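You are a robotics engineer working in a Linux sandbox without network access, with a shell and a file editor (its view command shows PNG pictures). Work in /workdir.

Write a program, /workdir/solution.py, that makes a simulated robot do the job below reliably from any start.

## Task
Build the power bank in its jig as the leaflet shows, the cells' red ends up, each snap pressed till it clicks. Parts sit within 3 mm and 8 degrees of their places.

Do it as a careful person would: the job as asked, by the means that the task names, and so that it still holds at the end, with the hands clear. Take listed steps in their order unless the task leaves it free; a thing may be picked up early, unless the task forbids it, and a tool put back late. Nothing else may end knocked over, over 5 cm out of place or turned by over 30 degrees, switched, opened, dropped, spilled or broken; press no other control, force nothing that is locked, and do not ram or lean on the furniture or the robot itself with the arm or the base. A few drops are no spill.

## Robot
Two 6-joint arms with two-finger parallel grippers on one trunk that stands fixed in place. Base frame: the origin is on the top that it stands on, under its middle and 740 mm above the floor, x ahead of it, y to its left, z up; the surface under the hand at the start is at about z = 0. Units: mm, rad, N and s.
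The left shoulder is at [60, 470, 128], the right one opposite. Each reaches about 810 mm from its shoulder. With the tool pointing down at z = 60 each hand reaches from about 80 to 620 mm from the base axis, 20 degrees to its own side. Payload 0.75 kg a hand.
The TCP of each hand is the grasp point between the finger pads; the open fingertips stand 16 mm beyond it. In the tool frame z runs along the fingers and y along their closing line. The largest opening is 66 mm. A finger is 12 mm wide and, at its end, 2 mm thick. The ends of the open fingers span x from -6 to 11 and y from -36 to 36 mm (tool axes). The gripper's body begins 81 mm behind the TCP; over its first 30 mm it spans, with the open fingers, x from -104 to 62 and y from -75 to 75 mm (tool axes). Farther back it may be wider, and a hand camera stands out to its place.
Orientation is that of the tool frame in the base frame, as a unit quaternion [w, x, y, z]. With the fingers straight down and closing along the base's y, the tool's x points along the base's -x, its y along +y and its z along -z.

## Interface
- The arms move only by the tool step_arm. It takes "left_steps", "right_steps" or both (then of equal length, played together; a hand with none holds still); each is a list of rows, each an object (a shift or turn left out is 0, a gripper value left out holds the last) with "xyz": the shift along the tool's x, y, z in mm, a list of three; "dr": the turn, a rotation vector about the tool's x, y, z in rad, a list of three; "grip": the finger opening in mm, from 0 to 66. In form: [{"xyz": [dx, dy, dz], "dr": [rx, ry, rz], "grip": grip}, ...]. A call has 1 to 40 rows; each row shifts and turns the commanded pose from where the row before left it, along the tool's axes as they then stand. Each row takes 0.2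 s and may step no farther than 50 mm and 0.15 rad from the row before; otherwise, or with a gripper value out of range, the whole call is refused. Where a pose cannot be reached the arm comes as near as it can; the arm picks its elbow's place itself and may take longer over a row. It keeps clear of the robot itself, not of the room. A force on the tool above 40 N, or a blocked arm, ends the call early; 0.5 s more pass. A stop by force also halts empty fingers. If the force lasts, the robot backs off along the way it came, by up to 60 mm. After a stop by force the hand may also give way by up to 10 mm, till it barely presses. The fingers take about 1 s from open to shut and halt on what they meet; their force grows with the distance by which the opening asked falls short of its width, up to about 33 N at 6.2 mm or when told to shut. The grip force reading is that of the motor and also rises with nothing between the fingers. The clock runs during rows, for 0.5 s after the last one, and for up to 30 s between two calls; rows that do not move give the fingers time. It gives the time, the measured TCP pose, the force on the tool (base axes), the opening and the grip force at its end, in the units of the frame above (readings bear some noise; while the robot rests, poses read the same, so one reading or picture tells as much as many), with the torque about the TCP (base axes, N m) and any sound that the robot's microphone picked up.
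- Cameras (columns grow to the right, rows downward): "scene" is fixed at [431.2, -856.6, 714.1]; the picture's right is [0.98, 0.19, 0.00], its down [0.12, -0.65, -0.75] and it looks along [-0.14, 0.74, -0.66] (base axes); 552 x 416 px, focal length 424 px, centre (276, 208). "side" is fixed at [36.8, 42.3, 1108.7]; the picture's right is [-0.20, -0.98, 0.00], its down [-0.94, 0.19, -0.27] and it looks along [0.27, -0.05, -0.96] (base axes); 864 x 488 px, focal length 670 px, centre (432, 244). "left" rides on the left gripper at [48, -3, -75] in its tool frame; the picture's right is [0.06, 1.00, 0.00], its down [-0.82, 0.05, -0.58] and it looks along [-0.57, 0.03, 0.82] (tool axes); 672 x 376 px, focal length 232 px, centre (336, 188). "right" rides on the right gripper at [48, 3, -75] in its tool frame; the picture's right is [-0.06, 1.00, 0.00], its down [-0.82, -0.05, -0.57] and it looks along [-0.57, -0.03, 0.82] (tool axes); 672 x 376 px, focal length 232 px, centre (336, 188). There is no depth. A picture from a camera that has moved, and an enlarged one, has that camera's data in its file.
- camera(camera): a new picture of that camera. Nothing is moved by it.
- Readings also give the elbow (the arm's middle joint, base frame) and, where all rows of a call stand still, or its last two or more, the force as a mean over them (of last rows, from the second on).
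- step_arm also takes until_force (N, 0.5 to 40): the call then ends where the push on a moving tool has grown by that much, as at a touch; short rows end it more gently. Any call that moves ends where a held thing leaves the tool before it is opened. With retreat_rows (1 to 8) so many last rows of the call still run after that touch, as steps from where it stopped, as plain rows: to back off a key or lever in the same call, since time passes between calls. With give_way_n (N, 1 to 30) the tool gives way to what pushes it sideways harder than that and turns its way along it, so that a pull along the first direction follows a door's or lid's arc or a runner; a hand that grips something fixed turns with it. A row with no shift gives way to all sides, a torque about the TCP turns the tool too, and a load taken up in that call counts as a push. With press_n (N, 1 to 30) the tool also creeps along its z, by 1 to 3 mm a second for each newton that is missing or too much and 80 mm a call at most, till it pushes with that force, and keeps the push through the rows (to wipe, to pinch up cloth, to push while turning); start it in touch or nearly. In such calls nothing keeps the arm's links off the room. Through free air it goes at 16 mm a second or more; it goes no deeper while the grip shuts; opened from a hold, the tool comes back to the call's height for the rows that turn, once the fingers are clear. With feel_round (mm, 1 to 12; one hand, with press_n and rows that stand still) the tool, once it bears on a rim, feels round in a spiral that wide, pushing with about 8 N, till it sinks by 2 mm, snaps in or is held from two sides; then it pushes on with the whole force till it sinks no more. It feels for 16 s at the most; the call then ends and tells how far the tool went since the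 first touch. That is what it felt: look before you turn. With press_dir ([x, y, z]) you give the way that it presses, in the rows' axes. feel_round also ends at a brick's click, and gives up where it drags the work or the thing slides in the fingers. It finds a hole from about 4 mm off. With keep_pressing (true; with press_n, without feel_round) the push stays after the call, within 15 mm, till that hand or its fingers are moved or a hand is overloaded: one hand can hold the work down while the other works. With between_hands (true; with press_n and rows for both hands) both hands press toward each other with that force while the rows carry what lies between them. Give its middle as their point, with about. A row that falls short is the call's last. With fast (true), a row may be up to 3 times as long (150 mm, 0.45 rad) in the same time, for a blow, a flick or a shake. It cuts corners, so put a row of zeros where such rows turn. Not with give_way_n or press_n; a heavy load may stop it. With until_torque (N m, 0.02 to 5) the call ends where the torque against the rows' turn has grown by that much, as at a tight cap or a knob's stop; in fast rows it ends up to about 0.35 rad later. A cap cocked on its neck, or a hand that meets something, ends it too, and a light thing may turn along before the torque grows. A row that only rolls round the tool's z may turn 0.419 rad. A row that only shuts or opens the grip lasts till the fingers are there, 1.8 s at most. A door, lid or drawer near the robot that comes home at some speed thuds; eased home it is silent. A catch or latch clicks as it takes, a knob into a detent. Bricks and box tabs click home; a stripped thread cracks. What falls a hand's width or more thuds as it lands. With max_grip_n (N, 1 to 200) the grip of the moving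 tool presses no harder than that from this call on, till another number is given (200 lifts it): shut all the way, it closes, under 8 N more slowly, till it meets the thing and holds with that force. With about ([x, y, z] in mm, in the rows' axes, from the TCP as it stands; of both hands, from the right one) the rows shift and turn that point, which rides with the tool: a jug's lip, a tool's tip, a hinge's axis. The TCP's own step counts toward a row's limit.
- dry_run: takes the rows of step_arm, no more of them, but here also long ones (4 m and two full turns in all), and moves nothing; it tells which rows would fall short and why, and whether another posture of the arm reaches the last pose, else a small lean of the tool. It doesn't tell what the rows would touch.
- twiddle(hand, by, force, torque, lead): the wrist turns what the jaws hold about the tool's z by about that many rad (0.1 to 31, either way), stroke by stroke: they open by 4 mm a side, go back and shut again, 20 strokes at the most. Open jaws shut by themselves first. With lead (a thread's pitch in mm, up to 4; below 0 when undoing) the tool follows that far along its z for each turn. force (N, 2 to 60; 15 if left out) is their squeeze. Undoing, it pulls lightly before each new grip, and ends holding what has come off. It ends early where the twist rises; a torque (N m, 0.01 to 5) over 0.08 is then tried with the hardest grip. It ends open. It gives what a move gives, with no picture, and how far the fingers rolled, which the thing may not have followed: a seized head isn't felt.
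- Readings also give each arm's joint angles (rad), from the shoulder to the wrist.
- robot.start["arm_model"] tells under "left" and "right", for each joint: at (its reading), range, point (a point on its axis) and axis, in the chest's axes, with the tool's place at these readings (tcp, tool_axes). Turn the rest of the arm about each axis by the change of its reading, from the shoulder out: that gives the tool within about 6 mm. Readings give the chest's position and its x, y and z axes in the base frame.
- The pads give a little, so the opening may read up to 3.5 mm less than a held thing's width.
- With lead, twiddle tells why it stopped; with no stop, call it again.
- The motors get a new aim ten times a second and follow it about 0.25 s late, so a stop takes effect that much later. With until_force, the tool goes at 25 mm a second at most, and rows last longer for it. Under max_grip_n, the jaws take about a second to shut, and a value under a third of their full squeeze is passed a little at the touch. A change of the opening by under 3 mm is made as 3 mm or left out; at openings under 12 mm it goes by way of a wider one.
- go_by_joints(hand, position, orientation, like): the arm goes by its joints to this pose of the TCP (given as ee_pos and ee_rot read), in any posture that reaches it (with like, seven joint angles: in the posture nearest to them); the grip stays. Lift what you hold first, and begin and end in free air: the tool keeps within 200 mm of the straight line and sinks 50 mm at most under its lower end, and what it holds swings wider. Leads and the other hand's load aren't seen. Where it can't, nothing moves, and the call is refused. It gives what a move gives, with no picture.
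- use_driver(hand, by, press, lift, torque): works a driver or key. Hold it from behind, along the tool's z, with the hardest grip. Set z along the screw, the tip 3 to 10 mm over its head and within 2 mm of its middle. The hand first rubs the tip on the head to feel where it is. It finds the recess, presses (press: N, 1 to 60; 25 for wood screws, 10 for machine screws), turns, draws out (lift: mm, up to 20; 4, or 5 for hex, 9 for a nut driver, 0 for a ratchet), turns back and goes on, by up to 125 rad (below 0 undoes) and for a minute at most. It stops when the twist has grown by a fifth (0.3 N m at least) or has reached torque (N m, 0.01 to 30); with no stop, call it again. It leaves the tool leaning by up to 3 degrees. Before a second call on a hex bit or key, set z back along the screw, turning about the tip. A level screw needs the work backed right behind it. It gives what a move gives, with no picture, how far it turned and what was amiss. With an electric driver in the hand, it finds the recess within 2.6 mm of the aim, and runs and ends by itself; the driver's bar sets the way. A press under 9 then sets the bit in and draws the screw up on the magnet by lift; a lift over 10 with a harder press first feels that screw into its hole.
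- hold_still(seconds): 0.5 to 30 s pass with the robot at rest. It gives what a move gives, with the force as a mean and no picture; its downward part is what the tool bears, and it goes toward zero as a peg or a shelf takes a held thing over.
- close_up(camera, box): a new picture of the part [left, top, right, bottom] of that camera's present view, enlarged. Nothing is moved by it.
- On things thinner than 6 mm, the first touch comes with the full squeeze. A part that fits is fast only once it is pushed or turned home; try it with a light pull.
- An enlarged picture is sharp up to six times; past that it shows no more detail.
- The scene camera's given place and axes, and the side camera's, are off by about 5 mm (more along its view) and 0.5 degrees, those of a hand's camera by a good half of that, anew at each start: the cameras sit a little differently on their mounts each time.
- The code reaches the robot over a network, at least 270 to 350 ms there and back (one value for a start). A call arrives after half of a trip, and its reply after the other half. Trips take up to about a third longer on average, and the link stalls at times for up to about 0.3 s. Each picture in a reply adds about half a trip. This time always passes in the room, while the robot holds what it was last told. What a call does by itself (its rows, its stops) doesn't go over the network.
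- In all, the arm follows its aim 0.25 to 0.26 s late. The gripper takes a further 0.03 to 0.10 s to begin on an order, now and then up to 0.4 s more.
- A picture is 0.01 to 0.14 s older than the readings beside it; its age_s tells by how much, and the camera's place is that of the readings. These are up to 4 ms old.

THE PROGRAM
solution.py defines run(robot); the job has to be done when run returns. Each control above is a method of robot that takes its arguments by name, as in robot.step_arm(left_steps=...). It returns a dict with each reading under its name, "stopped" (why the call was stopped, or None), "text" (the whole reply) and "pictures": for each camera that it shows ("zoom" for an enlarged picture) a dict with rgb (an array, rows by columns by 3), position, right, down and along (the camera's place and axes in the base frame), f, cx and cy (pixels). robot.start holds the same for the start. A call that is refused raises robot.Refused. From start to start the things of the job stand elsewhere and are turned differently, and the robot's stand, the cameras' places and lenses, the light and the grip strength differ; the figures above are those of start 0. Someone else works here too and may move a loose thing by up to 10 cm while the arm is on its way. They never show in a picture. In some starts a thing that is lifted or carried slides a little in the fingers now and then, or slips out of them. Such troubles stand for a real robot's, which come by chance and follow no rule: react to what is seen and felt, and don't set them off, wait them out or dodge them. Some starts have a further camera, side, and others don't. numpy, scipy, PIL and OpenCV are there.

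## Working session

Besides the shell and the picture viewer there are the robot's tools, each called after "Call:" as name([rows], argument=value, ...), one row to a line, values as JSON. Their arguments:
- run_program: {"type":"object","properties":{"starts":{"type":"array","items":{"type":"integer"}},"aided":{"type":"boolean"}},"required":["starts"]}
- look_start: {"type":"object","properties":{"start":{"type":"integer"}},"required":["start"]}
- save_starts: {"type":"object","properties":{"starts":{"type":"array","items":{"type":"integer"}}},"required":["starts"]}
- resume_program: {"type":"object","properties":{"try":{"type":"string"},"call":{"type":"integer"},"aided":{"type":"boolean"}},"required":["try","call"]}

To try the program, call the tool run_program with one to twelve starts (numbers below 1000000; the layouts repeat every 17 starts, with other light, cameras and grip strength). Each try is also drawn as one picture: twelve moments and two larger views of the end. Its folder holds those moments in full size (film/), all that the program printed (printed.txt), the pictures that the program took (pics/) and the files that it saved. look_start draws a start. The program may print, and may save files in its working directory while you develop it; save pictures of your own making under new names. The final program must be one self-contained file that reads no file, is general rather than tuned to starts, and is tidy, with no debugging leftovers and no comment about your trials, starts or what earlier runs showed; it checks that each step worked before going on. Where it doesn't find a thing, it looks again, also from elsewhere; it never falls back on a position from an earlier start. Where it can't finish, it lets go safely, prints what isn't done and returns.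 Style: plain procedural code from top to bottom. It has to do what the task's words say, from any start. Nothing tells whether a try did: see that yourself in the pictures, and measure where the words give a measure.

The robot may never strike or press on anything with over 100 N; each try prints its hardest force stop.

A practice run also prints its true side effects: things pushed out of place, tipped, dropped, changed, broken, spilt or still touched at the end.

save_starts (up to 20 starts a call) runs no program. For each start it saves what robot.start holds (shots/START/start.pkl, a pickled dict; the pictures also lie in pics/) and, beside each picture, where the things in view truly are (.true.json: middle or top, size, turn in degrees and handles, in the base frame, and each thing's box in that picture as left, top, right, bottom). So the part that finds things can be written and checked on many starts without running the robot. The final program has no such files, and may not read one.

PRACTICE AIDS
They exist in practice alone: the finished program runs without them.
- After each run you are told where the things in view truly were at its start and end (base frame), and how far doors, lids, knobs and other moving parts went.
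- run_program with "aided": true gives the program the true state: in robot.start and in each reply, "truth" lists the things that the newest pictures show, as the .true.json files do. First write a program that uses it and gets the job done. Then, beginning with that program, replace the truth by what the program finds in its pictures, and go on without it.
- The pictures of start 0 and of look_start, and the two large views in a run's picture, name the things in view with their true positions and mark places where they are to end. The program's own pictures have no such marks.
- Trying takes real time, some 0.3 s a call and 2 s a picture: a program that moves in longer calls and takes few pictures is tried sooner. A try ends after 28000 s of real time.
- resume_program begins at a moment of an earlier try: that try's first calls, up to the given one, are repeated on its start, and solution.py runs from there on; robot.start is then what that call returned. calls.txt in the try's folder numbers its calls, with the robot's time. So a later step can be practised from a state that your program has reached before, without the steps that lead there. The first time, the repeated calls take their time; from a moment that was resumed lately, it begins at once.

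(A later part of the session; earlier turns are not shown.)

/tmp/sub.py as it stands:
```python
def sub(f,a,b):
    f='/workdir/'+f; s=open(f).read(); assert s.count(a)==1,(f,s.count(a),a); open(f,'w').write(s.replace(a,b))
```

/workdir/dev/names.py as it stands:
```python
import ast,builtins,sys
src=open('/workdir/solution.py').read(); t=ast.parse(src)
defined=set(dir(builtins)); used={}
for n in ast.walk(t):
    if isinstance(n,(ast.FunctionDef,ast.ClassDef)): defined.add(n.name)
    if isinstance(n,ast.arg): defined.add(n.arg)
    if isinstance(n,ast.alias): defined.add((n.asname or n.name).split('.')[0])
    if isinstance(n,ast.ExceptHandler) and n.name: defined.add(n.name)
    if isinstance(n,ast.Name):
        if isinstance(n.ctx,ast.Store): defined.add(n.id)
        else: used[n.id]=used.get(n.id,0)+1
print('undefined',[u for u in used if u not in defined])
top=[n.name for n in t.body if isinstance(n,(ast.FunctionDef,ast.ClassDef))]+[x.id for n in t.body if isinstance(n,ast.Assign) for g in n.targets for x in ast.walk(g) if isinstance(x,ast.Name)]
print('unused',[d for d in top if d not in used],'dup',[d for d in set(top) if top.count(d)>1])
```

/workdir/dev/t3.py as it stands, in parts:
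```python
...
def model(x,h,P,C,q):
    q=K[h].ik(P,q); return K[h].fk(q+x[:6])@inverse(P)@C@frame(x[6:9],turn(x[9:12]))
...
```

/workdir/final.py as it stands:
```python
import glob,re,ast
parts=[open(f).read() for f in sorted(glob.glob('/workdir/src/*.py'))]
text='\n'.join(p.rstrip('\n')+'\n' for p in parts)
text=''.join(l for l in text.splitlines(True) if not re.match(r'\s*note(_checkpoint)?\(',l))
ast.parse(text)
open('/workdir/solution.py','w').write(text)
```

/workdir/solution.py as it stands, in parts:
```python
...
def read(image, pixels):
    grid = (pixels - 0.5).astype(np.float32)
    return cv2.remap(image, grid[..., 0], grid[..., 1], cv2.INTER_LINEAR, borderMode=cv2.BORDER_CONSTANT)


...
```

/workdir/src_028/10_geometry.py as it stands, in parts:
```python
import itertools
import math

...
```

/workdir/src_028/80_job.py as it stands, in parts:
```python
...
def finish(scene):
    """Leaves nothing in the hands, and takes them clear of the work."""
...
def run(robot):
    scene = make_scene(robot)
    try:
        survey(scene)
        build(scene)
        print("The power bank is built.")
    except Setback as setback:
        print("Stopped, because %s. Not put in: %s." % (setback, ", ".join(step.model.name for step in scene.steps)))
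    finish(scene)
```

```bash
cd /workdir && cat src/58_survey.py src/60_space.py src/65_plan.py | grep -v "^ *note("
```

```text
# ---------------------------------------------------------------- getting to know the table

NEEDED = {SLEEVE: 1, UPPER: 1, PLATE: 1, CELL: 8, LOWER: 1, CAP: 1, CIRCUIT: 1, DISPLAY: 1, EMITTER: 1, KNOB: 1}
# distance, lean, swing and roll of the camera
JIG_VIEWS = [(360, 20, 0, 0), (290, 30, 35, 0), (290, 30, -35, 0), (290, 22, 0, 90), (290, 12, 0, 165), (290, 22, 0, -90), (420, 45, 0, 0)]
SPARE_JIG_VIEWS = [(330, 32, 0, 160), (330, 35, 20, 60), (330, 35, -20, -60), (300, 38, 0, 0)]


def swing_to(arm, joints):
    """A plain swing, for moves high above the table."""
    follow(arm, joint_path(arm, arm.joints, joints))


def sweep(arm, radius, lean):
    """Pictures of the table on a ring round the arm's base."""
    side, views = np.sign(arm.points[1, 1]), []
    for heading in range(-100, 9, 18):
        target = arm.points[1] * [1, 1, 0] + turn(Z * side * heading * DEG) @ X * radius
        swing_to(arm, reach_for(arm, viewpoint(arm, target, 430, lean * DEG, 0, side * 90 * DEG)))
        views.append(look(arm))
    swing_to(arm, arm.rest)
    return views


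def find_jig(scene, views):
    """Finds the jig in the pictures, or else in further ones from other rings."""
    found = spot_jig(views)
    for arm, (radius, lean) in itertools.product(scene.arms, ((540, 28), (340, 0))):
        if not found or found[0].score < 0.3:
            found = spot_jig(sweep(arm, radius, lean))
    if not found or found[0].score < 0.3:
        raise Setback("the jig is not to be seen")
    scene.jig.pose = flat(*found[0].pose[:2, 3], 0, yaw_of(found[0].pose))
    note_jig(scene, found[0])
    adjust(scene)


def calibrate(scene, arm):
    """Looks at the jig from several sides to learn the errors of an arm's readings."""
    views, good = [], 0
    for number, (distance, *angles) in enumerate(JIG_VIEWS + SPARE_JIG_VIEWS):
        joints = joints_for(arm, viewpoint(arm, scene.jig.pose[:3, 3], distance, *np.radians(angles)))
        if joints is None or number >= len(JIG_VIEWS) and good >= 6:
            continue
        swing_to(arm, joints)
        views.append(look(arm))
        result = fit_jig(views[-1], scene.jig.pose, 25)
        if result.score < 0.4:
            result = max([result] + spot_jig(views[-1:]), key=lambda found: found.score)
        if result.score > 0.33:
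            note_jig(scene, result)
            adjust(scene)
            good += 1
    swing_to(arm, arm.rest)
    if good < 3:
        raise Setback("the %s hand's camera does not make out the jig" % arm.name)
    return views


def missing(scene, model):
    return NEEDED[model] - sum(item.shape is model for item in scene.loose + scene.built)


def add_part(scene, views, item):
    if item.shape is SLEEVE:
        item.pose = read_lettering(views, item)
    scene.loose.append(item)


def look_over(scene, place, distance, swings):
    """Pictures of a place from several sides, taken by the nearer arm if it can."""
    views, things = [], obstacles(scene)
    arms = sorted(scene.arms, key=lambda arm: norm(arm.points[1] - place))
    for swing in swings:
        for scale, arm, lean in itertools.product((1, 1.3, 1.7), arms, (25, 12, 0, 38, -15, 50)):
            joints = joints_for(arm, viewpoint(arm, place, scale * distance, lean * DEG, swing * DEG))
            if joints is not None and headroom(arm, joints, things) > 20:
                travel(scene, arm, joints)
                views.append(look(arm))
                break
    return views


def on_pad(scene, model):
    """The pose that a part would have on its pad, if the tray has one for it."""
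    return [item.pose @ frame((*PADS[model][:2], 12)) for item in scene.fixtures if item.shape is TRAY and model in PADS]


def find_parts(scene, views, model):
    """Adds the parts of one kind that the pictures show: on the tray's pad, or else anywhere on the table."""
    found = [examine(views, thing(model, pose), obstacles(scene), 7, np.array([-6, 0, 6]) * DEG) for pose in on_pad(scene, model)]
    if not found or found[0].score < 0.45:
        rotations = ON_SIDE[:1] if model is SLEEVE else UPRIGHT + ON_SIDE[:1] if model is CELL else UPRIGHT
        found = sightings(scene, views, model, [resting(model, rotation) for rotation in rotations], NEEDED[model], on_pad(scene, model))
    for item in found[:NEEDED[model]]:
        if item.score > 0.33:
            add_part(scene, views, item)


def survey(scene):
    """Calibrates the arms and finds the jig, the furniture and the parts."""
    swing_to(scene.arms[1], scene.arms[1].rest)
    views = []
    for arm in scene.arms:
        own = sweep(arm, 430, 12)
        fit_mount(arm, own)
        views += own
    find_jig(scene, views)
    for arm in scene.arms:
        views += calibrate(scene, arm)
    views = [place_view(view) for view in views]
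    scene.table = table_outline(views)
    for model in (LEAFLET, CARTON, RACK, TRAY):
        item = find_fixture(views, model, scene)
        scene.fixtures += [item] if item else []
        if item and model is TRAY:
            views += look_over(scene, item.pose[:3, 3], 270, (-25, 25))
    for model in NEEDED:
        find_parts(scene, views, model)
    for model in NEEDED:
        search(scene, model, scene.jig.pose[:3, 3])


# ---------------------------------------------------------------- looking for parts that are not where they were

def review(scene, views, place):
    """Forgets the loose parts round a place that new pictures do not bear out."""
    for item in [item for item in scene.loose if norm((middle_of(item) - place)[:2]) < 150]:
        others = neighbours(item, obstacles(scene))
        clear = [view for view in views if share_shown(view, item, others) > 0.8]
        if clear and examine(clear, item, others, 7, [0]).score < 0.22:
            scene.loose.remove(item)


def pick_out(scene, views, model, heights, guesses):
    """Adds a missing part to the scene if the pictures show it in any rest, and closer ones agree."""
    rests = [raised(resting(model, rotation), height) for height in heights for rotation in FALLEN_RESTS[model]]
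    for item in sightings(scene, views, model, rests, 1, guesses, lean=6)[:3]:
        if item.score > 0.27:
            close = look_over(scene, middle_of(item), 190, (-30, 30))
            floor = min(heights, key=lambda height: abs(corners_of(item)[:, 2].min() - height))
            rests = [raised(resting(model, rotation), floor) for rotation in FALLEN_RESTS[model]]
            for best in sightings(scene, close, model, rests, 1, [item.pose, *guesses], lean=10, enough=1)[:1] if close else []:
                if best.score > 0.4:
                    add_part(scene, close, best)
                    return


def search(scene, model, place, heights=(), guesses=()):
    """Looks for a missing part round a place, then farther and farther away; heights are those of the work's top."""
    table = np.float32(scene.table)
    spots = [np.array([x, y, 10.0]) for x in range(-90, 600, 165) for y in range(-525, 526, 210)
             if cv2.pointPolygonTest(table, (x, y), True) > -40 and math.hypot(x - 60, abs(y) - 470) > 130]
    for spot in [np.r_[place[:2], 10.0]] + sorted(spots, key=lambda spot: norm(spot - place)):
        if missing(scene, model) <= 0:
            return
        views = look_over(scene, spot, 330, (-20, 20))
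        if views:
            review(scene, views, spot)
            on_work = norm((spot - scene.jig.pose[:3, 3])[:2]) < 180
            for lost in [model] + [other for other in NEEDED if other is not model and missing(scene, other) > 0]:
                own = lost is model
                pick_out(scene, views, lost, [3, *(heights if own and on_work else ())], [*on_pad(scene, lost), *(guesses if own else ())])

# ---------------------------------------------------------------- keeping clear of things

def surface(points, spacing):
    """Points spread over the surface of the convex hull of the given ones."""
    points, found = np.asarray(points, float), []
    for a, b, c in points[ConvexHull(points).simplices]:
        count = math.ceil(2 * max(norm(b - a), norm(c - a), norm(c - b)) / spacing)
        found += [a + (b - a) * i / count + (c - a) * j / count for i in range(count + 1) for j in range(count + 1 - i)]
    found = np.array(found)
    return np.vstack([points, found[np.unique(np.floor(found / spacing), axis=0, return_index=True)[1]]])


def box_surface(low, high, spacing):
    return surface([(x, y, z) for x in (low[0], high[0]) for y in (low[1], high[1]) for z in (low[2], high[2])], spacing)


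FINGER_POINTS = np.vstack([surface(WEDGE, 3)[surface(WEDGE, 3)[:, 2] > -4], surface(WEDGE, 9), surface(KNUCKLE, 12), surface(SLIDE, 14)])
BODY_POINTS = np.vstack([box_surface((-32, -75, -104), (32, 75, -81), 16), box_surface((30, -24, -110), (70, 24, -62), 16),
                         box_surface((-112, -27, -170), (-45, 27, -92), 16), box_surface((-45, -45, -215), (45, 45, -104), 26)])
LINK_RADIUS = 48
TALLEST_LOOSE = 66


def clearance(points, things, most=30.0):
    """The least distance from the points to the things, if it is under the given one."""
    low, high = points.min(0), points.max(0)
    for item in things:
        corners = corners_of(item)
        if (corners.min(0) - high).max() > most or (low - corners.max(0)).max() > most:
            continue
        local = apply(inverse(item.pose), points)
        local = local[np.maximum(item.shape.low - local, local - item.shape.high).max(1) < most]
        for piece in item.shape.solids if len(local) else []:
            if np.ptp(piece.points[:, 2]) > 0.2:
                most = min(most, (local @ piece.planes[:, :3].T + piece.planes[:, 3]).max(1).min())
    return most


def hand_points(tool, opening):
    finger = FINGER_POINTS + Y * opening / 2
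    return apply(tool, np.vstack([finger, finger * [1, -1, 1], BODY_POINTS]))


def link_clearance(arm, joints, things):
    points = chain(arm, joints + arm.offsets)[2]
    forearm = np.linspace(points[2], points[4], 12)
    tall = [item for item in things if corners_of(item)[:, 2].max() > 100 and item.shape is not ARM_BASE]
    return min(clearance(forearm, tall, LINK_RADIUS + 30), forearm[:, 2].min() - TALLEST_LOOSE / 2) - LINK_RADIUS


def carried_points(arm, joints):
    """Points on the hand and on what it holds."""
    tool = tool_at(arm, joints)
    points = hand_points(tool, arm.opening)
    return points if arm.held is None else np.vstack([points, apply(tool @ arm.in_hand, outline_points(arm.held.shape))])


def outline_points(model):
    return model.samples[::max(1, len(model.samples) // 150), :3]


def obstacles(scene, but=None):
    held = [arm.held for arm in scene.arms]
    return [item for item in scene.fixtures + scene.built + scene.loose if item is not but and item not in held]


def headroom(arm, joints, things):
    """How far the arm and its load are from the things, and from any loose thing that may have been moved."""
    points = carried_points(arm, joints)
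    return min(clearance(points, things), points[:, 2].min() - TALLEST_LOOSE, link_clearance(arm, joints, things))


def ascent(arm, joints, things):
    """A way up into free air, straight as far as the arm's range lets it be."""
    path = [joints]
    while len(path) < 11 and headroom(arm, path[-1], things) < 24:
        higher = joints_for(arm, raised(tool_at(arm, path[-1]), 18), path[-1])
        path.append(path[-1] - np.eye(6)[1] * 0.035 if higher is None or higher[2] < 0.45 else higher)
    return path


def travel(scene, arm, goal):
    """Takes the arm to the given joint readings through free air."""
    for other in scene.arms:
        if other is not arm and abs(other.joints - other.rest).max() > 0.2 and goal is not arm.rest:
            travel(scene, other, other.rest)
    things = obstacles(scene)
    up, down = ascent(arm, arm.joints, things), ascent(arm, goal, things)[::-1]
    ends = np.array([up[-1], down[0]])
    drawn_in = np.c_[ends[:, 0], np.tile([-0.2, 1.5, 0, 1.5], (2, 1)), ends[:, 5]]
    enough = min(18, headroom(arm, ends[0], things) - 2, headroom(arm, ends[1], things) - 2)
    routes = []
    for stops in ([], [ends.mean(0) - np.eye(6)[1] * 0.12], list(ends - np.eye(6)[1] * 0.15), list(drawn_in)):
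        stops = [ends[0]] + stops + [ends[1]]
        path = [joints for a, b in zip(stops, stops[1:]) for joints in joint_path(arm, a, b)]
        routes.append((min(headroom(arm, joints, things) for joints in path), path))
        if routes[-1][0] >= enough:
            break
    room, path = max(routes, key=lambda route: route[0])
    if room < min(enough, 3):
        raise Setback("no clear way for the %s arm" % arm.name)
    follow(arm, up[1:] + path + down[1:])

# ---------------------------------------------------------------- grasps, and the ways in which parts rest

STANDOFF = 70  # how far back along the fingers the hand looks at a part before it takes it
HALF_TIP = 4.85
TILTS = np.arange(-5, 6) * 11.25 * DEG
HALF_TURN = turn(Z * math.pi)


def pinches(middle, size, depth, margin, offsets=(0,), axes=np.eye(3), faces=range(4), flips=(np.eye(3),), cost=0.0):
    """Grasps across the y of a box, from its top (face 0) and round it.

    The fingertips go so deep into the box, but stay a margin away from the faces that it may rest on.
    """
    holds = []
    for face in faces:
        across, tall = size[::-2] if face % 2 else size[::2]
        for x, tilt, flip in itertools.product([x for x in offsets if abs(x) < max(across / 2 - 10, 1)], TILTS, flips):
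            rotation, side = turn(Y * tilt) @ DOWN @ flip, -np.sign(tilt)
            tip = np.array([x - 5 * math.sin(tilt), 0, max(tall / 2 - depth, margin - tall / 2) + HALF_TIP * abs(math.sin(tilt))])
            if abs(tilt) > 30 * DEG:
                tip[0] -= side * max(side * tip[0] + HALF_TIP * math.cos(tilt) + margin - across / 2, 0)
            pose = frame(middle, axes @ turn(Y * face * math.pi / 2)) @ frame(tip - rotation @ TIP, rotation)
            holds.append(Record(pose=pose, width=size[1], cost=cost + abs(x) / 15, weak=False))
    return holds


def wall_pinch(side, top, tilt, flip, shift):
    """A pinch on a narrow wall of the sleeve at one of its open ends, shifted so that the inner finger clears the wide walls."""
    rotation = (np.eye(3) if top else turn(X * math.pi)) @ turn(X * tilt * DEG) @ turn(Z * math.pi / 2) @ DOWN @ flip
    tip = np.array([49.1 * side, 0, 84 if top else 0]) + 16 * rotation[:, 2] + Y * shift * np.sign(rotation[1, 2])
    return Record(pose=frame(tip - rotation @ TIP, rotation), width=1.8, cost=3.0, weak=True)


BOTH = (np.eye(3), HALF_TURN)
ACROSS_X, ACROSS_Z = turn(Z * math.pi / 2), turn(X * math.pi / 2)
GRASPS = {
    LOWER: pinches(Z * 13, (90, 47, 26), 13, 2, (0, -22, 22)) + pinches(Z * 13, (90, 26, 47), 20, 2, (0,), ACROSS_Z, flips=BOTH, cost=3),
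    CELL: pinches(Z * 32.5, (18.1, 18.1, 65), 13, 2, (0, -18, 18)) + pinches(Z * 32.5, (18.1, 18.1, 65), 11.5, 6.6, (0, -18, 18), cost=2),
    UPPER: pinches(Z * 7.5, (90, 47, 15), 12.5, 2, (0, -22, 22)) + pinches(Z * 7.5, (90, 15, 47), 20, 2, (0,), ACROSS_Z, (0, 2), BOTH, 3),
    PLATE: pinches(Z * 1.5, (88, 44, 3), 9, -2, faces=(0, 2)) + pinches(Z * 1.5, (88, 44, 3), 9, 0.2, faces=(0, 2), cost=3),
    CIRCUIT: pinches((-19, 0, 8.5), (13.8, 25, 12.6), 12, 2.3, faces=(0,), flips=BOTH),
    EMITTER: pinches(Z * 5.5, (12, 12, 11), 9, 2.8),
    DISPLAY: pinches(Z * 5.5, (24, 16, 11), 12, 2.8, flips=BOTH) + pinches(Z * 5.5, (16, 24, 11), 12, 2.8, (0,), ACROSS_X, flips=BOTH),
    SLEEVE: pinches(Z * 42, (100, 57, 84), 22, 2, (0, -20, 20))
            + [wall_pinch(side, top, tilt, BOTH[flip], shift) for side in SIDES for top in (True, False)
               for flip, tilt, shift in ((0, 34, -9.5), (0, 45, -5), (0, 56, 4.5), (1, 32, -3.5), (1, 38, 1), (1, 44, 6.5))],
    CAP: pinches(Z * 6.75, (100, 57, 13.5), 8.5, 2, (0, -22, 22), flips=BOTH),
    KNOB: pinches(Z * 3.5, (13, 13, 7), 9, 2.3),
}

UPRIGHT, UPSIDE_DOWN = [np.eye(3)], [turn(X * math.pi)]
ON_SIDE, ON_END = ([turn(axis * side * math.pi / 2) for side in (-1, 1)] for axis in (X, Y))
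STEADY_RESTS = {LOWER: UPRIGHT + UPSIDE_DOWN + ON_SIDE[:1] + ON_END[:1], UPPER: UPRIGHT + ON_END[:1], PLATE: UPRIGHT,
                CIRCUIT: UPRIGHT, CAP: UPRIGHT, **{model: UPRIGHT + UPSIDE_DOWN + ON_SIDE[:1] for model in (CELL, EMITTER, KNOB)},
                DISPLAY: UPRIGHT + UPSIDE_DOWN + ON_SIDE + ON_END, SLEEVE: UPRIGHT + UPSIDE_DOWN + ON_SIDE[:1] + ON_END[:1]}
FALLEN_RESTS = {**STEADY_RESTS, **{model: UPRIGHT + UPSIDE_DOWN for model in (PLATE, CIRCUIT, CAP)},
                **{model: UPRIGHT + ON_SIDE[:1] + ON_END[:1] for model in (LOWER, SLEEVE)},
                UPPER: UPRIGHT + UPSIDE_DOWN + ON_SIDE[:1] + ON_END[:1], KNOB: UPRIGHT + ON_SIDE[:1],
                CELL: ON_SIDE[:1] + UPRIGHT + UPSIDE_DOWN}


# ---------------------------------------------------------------- choosing arms, grasps and stops on the way

MOVE_COST = 12


def equivalents(model, pose):
    """The poses in which a part looks as it does in this one."""
    count = min(model.repeats, 24)
    if model.repeats == ROUND and abs(pose[2, 2]) < 0.99:
        pose = pose @ flat(0, 0, 0, math.atan2(pose[2, 1], pose[2, 0]))
    return [pose @ flat(0, 0, 0, 2 * math.pi * k / count) for k in range(count)]


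def backed(tool, distance):
    return tool @ frame(-Z * distance)


def make_site(poses, things, rise=25, drops=(0,), gaps=(9, 4.5), least=1.2, item=None, exact=False):
    """A place where a part lies or is to lie; a hand may let go of it from any of the drops, opening by any of the gaps."""
    near = [other for other in things if other is not item and norm(middle_of(other) - poses[0][:3, 3]) < 420 + other.shape.radius]
    return Record(item=item, poses=np.array(poses), things=near, rise=rise, drops=drops, gaps=gaps, least=least, exact=exact)


def strains(arm, holds, site):
    """A quick measure of how awkward each hold is in each pose (rows) of a site; infinite where it is out of the question."""
    tools = site.poses[:, None] @ np.array([hold.pose for hold in holds])
    along, tips = tools[..., :3, 2], tools[..., 2, 3] + tools[..., 2, :3] @ TIP
    tips -= HALF_TIP * abs(tools[..., 2, 0]) + abs(tools[..., 2, 1]) * [hold.width / 2 for hold in holds]
    wrist = tools[..., :3, 3] - 200 * along - arm.points[1]
    stretch = norm([wrist, wrist + Z * site.rise, wrist - along * STANDOFF], axis=-1).max(0)
    outward, lean = unit(wrist * [1, 1, 0]), np.arccos(np.clip(-along[..., 2], -1, 1))
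    cost = ((np.maximum(stretch - 520, 0) / 35) ** 2 + (2 * np.cross(outward, along)[..., 2]) ** 2 + (lean / (31 * DEG)) ** 2
            + 0.5 * (1 + (tools[..., :3, 0] * outward).sum(-1)) + [4 * MOVE_COST * site.exact * hold.weak for hold in holds])
    hopeless = (stretch > 594) | (lean > 60 * DEG) | (norm(wrist[..., :2], axis=-1) < 110) | (tips + site.drops[-1] < -0.5)
    return np.where(hopeless, np.inf, cost)


def crowding(room, drop, site):
    return 9 / (max(room, 0) + 1) - 6 * min(room, 0) + 2 * drop / (site.drops[-1] + 1)


def stance(arm, hold, pose, site):
    """How an arm holds a part in a pose at a site, with a cost; None if it can't come and go there."""
    lowest, rooms, ample = hand_points(pose @ hold.pose, hold.width + 2 * site.gaps[-1]), [], max(2.5, site.least + 1)
    while len(rooms) < len(site.drops) and max(rooms, default=0) < ample:
        rooms.append(clearance(lowest + Z * site.drops[len(rooms)], site.things, ample))
    room, drop = min(zip(rooms, site.drops), key=lambda choice: crowding(*choice, site))
    tool = raised(pose @ hold.pose, drop)
    joints = joints_for(arm, tool) if room > site.least and lowest[:, 2].min() + drop > -0.5 else None
    if joints is None:
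        return None
    away = [joints_for(arm, goal, joints) for goal in (backed(tool, STANDOFF), raised(tool, site.rise - drop))]
    if any(stop is None for stop in away) or min(link_clearance(arm, stop, site.things) for stop in away + [joints]) < 5:
        return None
    best = None
    for gap in site.gaps:
        opening = min(hold.width + 2 * gap, 66)
        points = [hand_points(backed(tool, distance), opening) for distance in (0, 12, 28, 48, STANDOFF)]
        body = points[0][-len(BODY_POINTS):]
        room = min(clearance(body, site.things, 16) - 4, body[:, 2].min() - 6, clearance(np.vstack(points), site.things, 12),
                   clearance(hand_points(raised(tool, site.rise / 2), hold.width), site.things, 12))
        cost = crowding(room, drop, site) + 4 / max(gap, 2) + 8 * max(abs(joints[5]) - 2.6, 0) + 8 * max(joints[4] - 1.9, 0)
        cost += 6 * max(abs(joints[3]) - 0.8, 0) + 10 * max(0.5 - joints[4], 0) ** 2
        if room > site.least and (best is None or cost < best.cost):
            best = Record(arm=arm, hold=hold, site=site, pose=pose, joints=joints, opening=opening, drop=drop, cost=cost)
    return best


def best_stance(arm, hold, site):
    """The cheapest stance over all poses that are alike at a site; None if there is none."""
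    best, awkward = None, strains(arm, [hold], site)[:, 0]
    for k in np.argsort(awkward):
        if awkward[k] + 1 >= (best.cost if best else 80):
            break
        found = stance(arm, hold, site.poses[k], site)
        if found:
            found.cost += awkward[k]
            best = found if best is None or found.cost < best.cost else best
    return best


def free_spots(scene, model, things):
    """Bare places on the table to set a part down: one that suits each arm, and one that suits both."""
    spots = np.array([(x, y, 5.0) for x in range(40, 561, 20) for y in range(-460, 461, 20)])
    room = np.array([cv2.pointPolygonTest(np.float32(scene.table), spot[:2].tolist(), True) - 20 for spot in spots])
    for item in things:
        outline = cv2.convexHull(np.float32(corners_of(item)[:, :2] if item.shape is not MAST else MAST.solids[0].points[:, :2]))
        room = np.minimum(room, [-cv2.pointPolygonTest(outline, spot[:2].tolist(), True) for spot in spots])
    ease = np.minimum(room - model.radius, 60) / 12 - 100 * (room < model.radius + 10)
    reaches = [norm((spots - arm.points[1])[:, :2], axis=1) for arm in scene.arms]
    scores = [ease - abs(reach - 380) / 40 for reach in reaches + [np.maximum(*reaches)]]
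    return [spots[k] * [1, 1, 0] for k in sorted({score.argmax() for score in scores}) if ease[k] > 0]


def stopovers(scene, model, things):
    """Sites on the table at which a part can change hands or grasps."""
    sites = []
    for spot, rotation in itertools.product(free_spots(scene, model, things), STEADY_RESTS[model]):
        repeats = model.repeats if abs(rotation[2, 2]) > 0.9 else 1
        for yaw in np.arange(0, 360 / repeats, 30) * DEG:
            poses = equivalents(model, flat(*spot, yaw) @ resting(model, rotation))
            sites.append(make_site(poses, things, rise=30, gaps=(9,), least=4))
    return sites


def best_route(options, sources, stops, target, shunned):
    """The first move on the cheapest way from any source to the target, as (cost, stance to take, stance to put).

    options are pairs of an arm and its holds. A source without an item is the hand itself, holding by the first hold.
    Costs are guessed at first, and worked out only for the stances on what seems to be the cheapest way.
    """
    sites, pairs = sources + stops + [target], [(arm, hold) for arm, holds in options for hold in holds]
    costs = np.array([np.concatenate([strains(arm, holds, site).min(0) for arm, holds in options]) + 2.5 for site in sites])
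    extra = np.array([MOVE_COST + hold.cost + 4 * shunned.count(hold) for arm, hold in pairs])
    stances = {}
    if sources[0].item is None:
        costs[0], costs[0, 0], stances[0, 0] = np.inf, 0, None
    for _ in range(2500):
        to_go, levels = np.r_[np.full(len(sites) - 1, np.inf), 0], []
        for _ in range(4 if stops else 1):
            landing = (costs + to_go[:, None])[len(sources):]
            through = costs + landing.min(0) + extra
            levels.append((through.argmin(1), landing.argmin(0) + len(sources)))
            to_go = np.r_[through.min(1)[:-1], 0]
        here, route = to_go[:len(sources)].argmin(), []
        total = to_go[here]
        if total == np.inf:
            break
        for pair_at, site_after in levels[::-1]:
            if here < len(sites) - 1:
                route += [(here, pair_at[here]), (site_after[pair_at[here]], pair_at[here])]
                here = route[-1][0]
        unknown = next((key for key in route if key not in stances), None)
        if unknown is None:
            return total, stances[route[0]], stances[route[1]]
        stances[unknown] = best_stance(*pairs[unknown[1]], sites[unknown[0]])
        costs[unknown] = stances[unknown].cost if stances[unknown] else np.inf
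    return math.inf, None, None
```

```bash
cd /workdir && cat src/70_handle.py | grep -v "^ *note("
```

```text
# ---------------------------------------------------------------- taking parts and setting them down

GENTLE, FIRM, HARD = (2,), (3, 7, 11, 15), (3, 7, 11, 15, 19, 23, 27, 32, 38)  # forces of a press, in N


def surroundings(item, margin):
    return np.vstack([corners_of(item) + margin * np.array([x, y, 0]) for x, y in CORNERS])


def sight_part(view, item, others, reach, prior):
    """Corrects the pose of a part from a picture; gives the fit."""
    spins = item.shape.repeats == ROUND and abs(item.pose[2, 2]) > 0.9
    yaws = [0] if spins or reach < 5 else np.array([-8, -4, 0, 4, 8]) * DEG
    result = judge(view, item, others, reach, yaws, prior)
    if result.score < 0.35 and result.quality < 0.7:
        raise Unseen("the %s is not where it was" % item.shape.name)
    result = fit([view], thing(item.shape, result.pose), others, prior, 1.2, item.pose)
    item.pose = result.pose
    return result


def right_way_round(view, item, others):
    """The pose, among those that fill the same space, that a picture bears out best."""
    if item.shape is SLEEVE:
        return read_lettering([view], item)
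    poses = [item.pose] + flips_of(item)
    evidence = [judge(view, thing(item.shape, pose), others, 3, [0], spread(2, 1.5, 2, 2)).evidence for pose in poses]
    return poses[np.argmax([1.2 * evidence[0]] + evidence[1:])]


def grip_doubt(arm, pose, slide):
    """The covariance of a pose for a held part that may have slid so far between the pads, and turned there."""
    tool, wobble = tool_of(arm), 0.7 if arm.width > 5 else slide
    carry = np.kron(np.eye(2), tool[:3, :3])
    carry[:3, 3:] = np.cross(np.eye(3), pose[:3, 3] - apply(tool, GRIP_POINT)).T @ tool[:3, :3]
    return carry @ np.diag(np.r_[slide / 2, 0.6, slide / 2, np.array([wobble, slide ** 2 / 16, wobble]) * DEG] ** 2) @ carry.T


def bite_of(arm):
    """How far the held part reaches in between the fingers."""
    start = TIP - 60 * Z + Y * (arm.width / 2 - 0.9)
    return 60 - min(60, *[cast(start + X * x, Z[None], [thing(arm.held.shape, arm.in_hand)])[0][0] for x in (-3, 0, 3)])


def sight_held(scene, arm):
    """Finds how the held part sits in the hand, and whether it is still held well."""
    item, others, best = arm.held, obstacles(scene), None
    item.pose = tool_of(arm) @ arm.in_hand
    view = look(arm, surroundings(item, 8))
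    down = unit(-view.tool[2, :3] * [1, 0, 1])
    guesses = [(0 * Z, 0, 3), (0 * Z, 0, 8), (6 * down, 0, 5), (12 * down, 0, 5), (8 * Z, 0, 5)]
    for shift, twist, slide in guesses + [(0 * Z, twist, 10) for twist in (15, -15, 30, -30)]:
        pose = view.tool @ frame(GRIP_POINT + shift, turn(Y * twist * DEG)) @ frame(-GRIP_POINT) @ arm.in_hand
        result = fit([view], thing(item.shape, pose), others, grip_doubt(arm, pose, slide), slide)
        result = fit([view], thing(item.shape, result.pose), others, grip_doubt(arm, pose, slide), 1.2, pose)
        if best is None or result.quality > max(best.quality + 0.1, 0.55) and result.support > best.support:
            best = result
        if best.quality > 0.7:
            break
    if best.quality < 0.4:
        raise Setback("the %s is not to be made out in the hand" % item.shape.name)
    item.pose, arm.in_hand = best.pose, inverse(view.tool) @ best.pose
    if not arm.hold.weak and bite_of(arm) < min(0.5 * arm.bite - 0.5, 5):
        arm.hold.weak = True
        raise Setback("the %s has slid to the fingertips" % item.shape.name)


def look_past(scene, arm):
    """A picture of the work, past the held part."""
    view = look(arm, np.vstack([corners_of(item) for item in [scene.jig] + scene.built]))
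    view.fingers = view.fingers + [thing(arm.held.shape, view.tool @ arm.in_hand)]
    return view


def take(scene, plan):
    """Picks a loose part up, looking at it on the way in; leaves it if it lies otherwise than the plan has it."""
    arm, hold, item = plan.arm, plan.hold, plan.site.item
    planned, spin, others = item.pose, inverse(item.pose) @ plan.pose, neighbours(item, obstacles(scene))
    travel(scene, arm, reach_for(arm, backed(plan.pose @ hold.pose, STANDOFF), plan.joints))
    arm.span = plan.opening
    set_grip(arm, arm.span)
    prior = spread(10, 4, 2, 8)
    for reach, distance in ((14, 24), (3, 0)):
        view = look(arm, surroundings(item, reach + 6))
        prior = sight_part(view, item, others, reach, prior).covariance + np.diag(spread(0.4, 0.4, 0.2, 0.2) ** 2)
        if distance:
            item.pose = right_way_round(view, item, others)
        if norm(corners_of(item) - apply(planned, item.shape.corners), axis=1).max() > 9 + item.shape.radius / 15:
            return move_to(arm, backed(tool_of(arm), 0 if distance else 40))
        tool = item.pose @ spin @ hold.pose
        move_to(arm, backed(tool, distance))
        trim(arm, backed(tool, distance), TIP, 1.0 if distance == 0 else 2.0, 1.2 if distance == 0 else 4)
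    if norm(miss_of(arm, tool, TIP)) > 4:
        raise Unseen("the fingers do not get round the %s" % item.shape.name)
    set_grip(arm, hold.width - 8.5 if hold.width > 22 else 0)
    if not max(hold.width - 4, 0.3) < arm.opening < hold.width + 2:
        raise Unseen("the fingers did not close on the %s" % item.shape.name)
    arm.held, arm.width, arm.hold, arm.origin = item, hold.width, Record(width=hold.width, cost=0.0, weak=hold.weak), arm.joints
    arm.in_hand = frame(-Y * apply(inverse(tool_of(arm)) @ tool, TIP)[1]) @ inverse(tool_of(arm)) @ item.pose @ spin
    arm.bite = bite_of(arm)
    move_to(arm, raised(tool_of(arm), 22), stride=10)
    sight_held(scene, arm)


def let_go(arm):
    """Opens the fingers and draws them back along their own length."""
    arm.held = None
    set_grip(arm, arm.span)
    move_to(arm, backed(tool_of(arm), 45))


def tool_for(arm, pose, height=0.0):
    """The pose of the tool that puts the held part so high over the given pose."""
    return raised(pose, height) @ inverse(arm.in_hand)


def set_down(scene, plan):
    """Stands the held part on the table."""
    arm, item = plan.arm, plan.arm.held
    travel(scene, arm, reach_for(arm, tool_for(arm, plan.pose, plan.site.rise), plan.joints))
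    sight_held(scene, arm)
    move_to(arm, tool_for(arm, plan.pose, 10))
    sight_held(scene, arm)
    foot = apply(inverse(tool_for(arm, plan.pose)), apply(plan.pose, item.shape.middle) * [1, 1, 0])
    move_to(arm, over(arm, tool_for(arm, plan.pose), foot, 5), stride=5)
    sink(arm, foot, miss_of(arm, tool_for(arm, plan.pose), foot)[2] + 2.5)
    press(arm, foot, GENTLE)
    item.pose = frame(miss_of(arm, tool_for(arm, plan.pose), foot) * [1, 1, 0]) @ plan.pose
    arm.span = plan.opening
    let_go(arm)


def put_back(scene, arm):
    """Returns the held part to where it was taken from."""
    tool = tool_at(arm, arm.origin)
    travel(scene, arm, reach_for(arm, raised(tool, 22), arm.origin))
    move_to(arm, raised(tool, 1), stride=4, free=False)
    arm.held.pose = tool_of(arm) @ arm.in_hand
    let_go(arm)


def lay_down(arm):
    """Lowers the held part where the hand is till it rests on something, and lets go of it."""
    aim = tool_of(arm)
    while miss_of(arm, aim, TIP)[2] < 5:
        aim = raised(aim, -6)
        move_to(arm, aim, free=False)
    let_go(arm)


# ---------------------------------------------------------------- putting parts in their seats

def locate_base(scene, step, views, jig, reach):
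    """Where the jig would lie for the arm that took these pictures, judged by what the step's part goes onto."""
    standing = [scene.jig] + scene.built
    work, pose = joined(standing, scene.jig.pose), jig
    for span in (reach, 1.5):
        pose = fit(views, thing(work, pose), [], spread(reach / 2, reach / 2, 0.5, 0.5), span, jig).pose
    base = joined([item for item in standing if item.shape is step.base], scene.jig.pose)
    others = [thing(item.shape, pose @ inverse(scene.jig.pose) @ item.pose) for item in standing if item.shape is not step.base]
    result = fit(views, thing(base, pose), others, spread(0.8, 0.5, 0.15, 1), 2.5)
    result = fit(views, thing(base, result.pose), others, spread(0.8, 0.5, 0.15, 1), 1.2, pose)
    if result.quality < 0.3 and result.expected > 60:
        raise Setback("the %s is not in its place" % step.base.name)
    return result.pose


def pass_gate(scene, arm, step, seat, gate, views, jig):
    """Lowers the held part past the height at which it meets the rest; gives the pose of the jig as last seen."""
    for twist in (0, 0, 0.7, -0.7, 0):
        move_to(arm, over(arm, tool_for(arm, jig @ seat, gate), arm.in_hand[:3, 3], 4.5), stride=6)
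        sight_held(scene, arm)
        jig = locate_base(scene, step, views + [look_past(scene, arm)], jig, 2)
        aim, foot = tool_for(arm, jig @ seat @ flat(0, 0, 0, twist * DEG), gate), arm.in_hand[:3, 3]
        if abs(difference(aim, tool_of(arm))[5]) * arm.held.shape.radius > 0.4:
            move_to(arm, over(arm, aim, foot, 4.5))
        trim(arm, over(arm, aim, foot, 4.5), foot, 0.5, 2)
        sink(arm, foot, miss_of(arm, aim, foot)[2] + min(4, gate + 1))
        if gate < 4 and (norm(miss_of(arm, aim, foot)[:2]) < 1 or snap_heard(scene)):
            return jig
        if gate > 4 and miss_of(arm, aim, foot)[2] > -2:
            sink(arm, foot, 4)
        if gate > 4 and miss_of(arm, aim, foot)[2] < -2:
            return jig
        move_to(arm, tool_for(arm, jig @ seat, gate + 12))
    raise Setback("the %s does not go in" % arm.held.shape.name)


def misfit(scene, arm, step, item, seat, jig):
    """Looks at a part that was let go at its seat; gives how far it is off, or None if it is not to be seen there."""
    seated = thing(item.shape, jig @ seat)
    view = look(arm, np.vstack([corners_of(scene.jig), surroundings(seated, 8)]))
    view.fingers = view.fingers + [seated]
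    jig = locate_base(scene, step, [view], jig, 3)
    view = look(arm, surroundings(seated, 12))
    others = [thing(other.shape, jig @ inverse(scene.jig.pose) @ other.pose) for other in scene.built + [scene.jig]]
    result = fit([view], thing(item.shape, jig @ seat), others, spread(2, 6, 3, 3), 6)
    result = fit([view], thing(item.shape, result.pose), others, spread(2, 6, 3, 3), 1.5, jig @ seat)
    if result.quality < 0.4:
        return None
    pose = right_way_round(view, thing(item.shape, result.pose), others) if item.shape is CELL else result.pose
    item.pose = scene.jig.pose @ inverse(jig) @ pose
    return offset_from(item, scene.jig.pose @ seat)


def offset_from(item, seat):
    """How far a part lies beside and above a seat (mm), and how far it is turned from it (degrees)."""
    shift = middle_of(item) - apply(seat, item.shape.middle)
    angle = min(norm(difference(item.pose, pose)[3:]) for pose in equivalents(item.shape, seat))
    return norm(shift[:2]), shift[2], (tilt_of(item.pose) if item.shape.repeats == ROUND else angle) / DEG


def press_home(scene, item, spot, forces):
    """Presses on a spot of a part with the shut fingertips, or with one on either wall of the sleeve; gives the arm that did."""
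    span, yaws = (66, (-145, -35, 35, 145)) if item.shape is SLEEVE else (0, range(0, 360, 15))
    site = make_site([flat(*apply(item.pose, spot) + 3 * Z, yaw_of(item.pose) + yaw * DEG) for yaw in yaws], obstacles(scene), gaps=(0,))
    holds = pinches(0 * Z, (40, span, 0), 0, 0, faces=(0,))[2:-2]
    plans = [plan for plan in (best_stance(arm, hold, site) for arm in scene.arms for hold in holds) if plan]
    if not plans:
        raise Setback("no way to press on the " + item.shape.name)
    plan = min(plans, key=lambda plan: plan.cost + min(norm(plan.joints - plan.arm.joints), 2))
    arm, tool = plan.arm, plan.pose @ plan.hold.pose
    travel(scene, arm, reach_for(arm, raised(tool, 25), plan.joints))
    set_grip(arm, 50)
    sight_part(look(arm, surroundings(item, 10)), item, neighbours(item, obstacles(scene)), 4, spread(2, 1.5, 1, 1))
    arm.span = span
    set_grip(arm, span)
    tip = TIP + X * HALF_TIP * np.clip(-8 * tool[2, 0], -1, 1) * (span == 0)
    tool = frame(apply(item.pose, spot) - apply(tool, tip)) @ tool
    move_to(arm, over(arm, tool, tip, 5), stride=8)
    trim(arm, over(arm, tool, tip, 5), tip, 1.2, 3)
    sink(arm, tip, miss_of(arm, tool, tip)[2] + 2)
    if not snap_heard(scene):
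        press(arm, tip, forces)
    move_to(arm, raised(tool_of(arm), 35), stride=10)
    set_grip(arm, 66)
    return arm


def snap_heard(scene):
    return sum(arm.snaps for arm in scene.arms) > 0


def secure(scene, arm, step, item, jig):
    """Makes sure that a part that lies at its seat is home, pressing on it if it is not; then counts it as built."""
    seat = min(equivalents(item.shape, step.seat), key=lambda pose: norm(difference(scene.jig.pose @ pose, item.pose)[3:]))
    for presses_left in (2, 1, 0):
        off = misfit(scene, arm, step, item, seat, jig)
        near = off is not None and off[0] < 3.5 and abs(off[1]) < (6 if item.shape.repeats == ROUND else 4.5) and off[2] < 8
        if step.snaps:
            home = snap_heard(scene) and (off is None or off[0] < 6 and off[2] < 15)
        else:
            home = near and off[0] < 2.6 and off[1] < 2.5 and off[2] < 4.5
        if home:
            scene.loose.remove(item)
            scene.built.append(Record(shape=item.shape, pose=scene.jig.pose @ seat, step=step))
            scene.steps.remove(step)
            return
        if off is None:
            raise Unseen("the %s is not to be seen in its seat" % item.shape.name)
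        if not near or not presses_left:
            raise Stuck("the %s does not go home" % item.shape.name)
        arm, jig = press_home(scene, item, step.spot, HARD if step.snaps else FIRM[:2]), scene.jig.pose


def put_in(scene, plan, step):
    """Brings the held part into its seat and makes sure that it sits there."""
    arm, item, jig = plan.arm, plan.arm.held, scene.jig.pose
    seat, arm.span, views = inverse(jig) @ plan.pose, plan.opening, []
    travel(scene, arm, reach_for(arm, tool_for(arm, plan.pose, step.rise), plan.joints))
    sight_held(scene, arm)
    for side in SIDES if item.shape.radius > 36 else ():
        above = tool_for(arm, plan.pose, step.rise)
        aside = frame(unit(above[:3, :2].T * [1, 1, 0]).T @ (22, 50 * side)) @ above
        joints = joints_for(arm, aside, plan.joints)
        if joints is not None and clearance(carried_points(arm, joints), obstacles(scene)) > 6:
            move_to(arm, aside)
            views.append(look_past(scene, arm))
    move_to(arm, tool_for(arm, plan.pose, step.rise))
    views.append(look_past(scene, arm))
    jig = locate_base(scene, step, views, jig, 5)
    for gate in step.gates:
        move_to(arm, tool_for(arm, jig @ seat, gate + 12), stride=10)
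        jig = pass_gate(scene, arm, step, seat, gate, views, jig)
    if step.gates[-1] > 4:
        move_to(arm, tool_for(arm, jig @ seat, plan.drop - 1), stride=4, free=False)
    if miss_of(arm, tool_for(arm, jig @ seat), arm.in_hand[:3, 3])[2] > plan.drop + 6:
        raise Setback("the %s does not go down" % item.shape.name)
    if plan.drop == 0 and not snap_heard(scene) and item.shape is not CELL and tool_of(arm)[2, 2] < -0.75:
        press(arm, arm.in_hand[:3, 3], FIRM if step.snaps else GENTLE)
    item.pose = scene.jig.pose @ seat
    let_go(arm)
    secure(scene, arm, step, item, jig)
```

```bash
cd /workdir && sed -i 's/note_jig/record_jig/g; s/"""Notes in a picture where the jig lies in the camera.s axes."""/"""Keeps for the calibration where a picture shows the jig, in the camera'"'"'s axes."""/' src/*.py && python3 - <<'E'
exec(open('dev/sub.py').read())
sub('src/10_geometry.py','import itertools\n','''"""Builds the power bank in its jig.

The hand cameras look at the jig from several sides to learn the errors of both arms, then find the furniture and the
parts by fitting their shapes to the edges in the pictures. Each part is taken, looked at in the hand, lowered into its
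seat and checked there by sight and, if it snaps, by its click. After a setback the part is looked for and tried anew.
"""
import itertools
''')
sub('src/80_job.py','''step.model.name for step in scene.steps)))
    finish(scene)''','''step.model.name for step in scene.steps)))
    finally:
        finish(scene)''')
E
python3 final.py && python3 dev/names.py && awk 'length>132 {print FILENAME": "FNR": "length}' src/*.py; tail -14 solution.py; grep -n "note\|time\b" solution.py | head
```

```text
undefined []
unused ['run'] dup ['TRAY']
src/10_geometry.py: 143: 139
src/20_shapes.py: 52: 135
src/20_shapes.py: 54: 137
src/20_shapes.py: 55: 137
src/40_arm.py: 32: 139
src/55_find.py: 123: 141
src/55_find.py: 138: 140
src/55_find.py: 226: 138
src/55_find.py: 239: 139
src/58_survey.py: 6: 139
src/58_survey.py: 97: 137
src/58_survey.py: 144: 159
src/58_survey.py: 150: 133
src/58_survey.py: 170: 139
src/60_space.py: 18: 137
src/65_plan.py: 38: 137
src/65_plan.py: 39: 138
src/65_plan.py: 40: 138
src/65_plan.py: 44: 135
src/70_handle.py: 16: 151
src/70_handle.py: 63: 181
src/70_handle.py: 170: 152
src/70_handle.py: 228: 137
src/80_job.py: 56: 229
        except Setback as setback:
            print("While drawing back:", setback)


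def run(robot):
    scene = make_scene(robot)
    try:
        survey(scene)
        build(scene)
        print("The power bank is built.")
    except Setback as setback:
        print("Stopped, because %s. Not put in: %s." % (setback, ", ".join(step.model.name for step in scene.steps)))
    finally:
        finish(scene)
```

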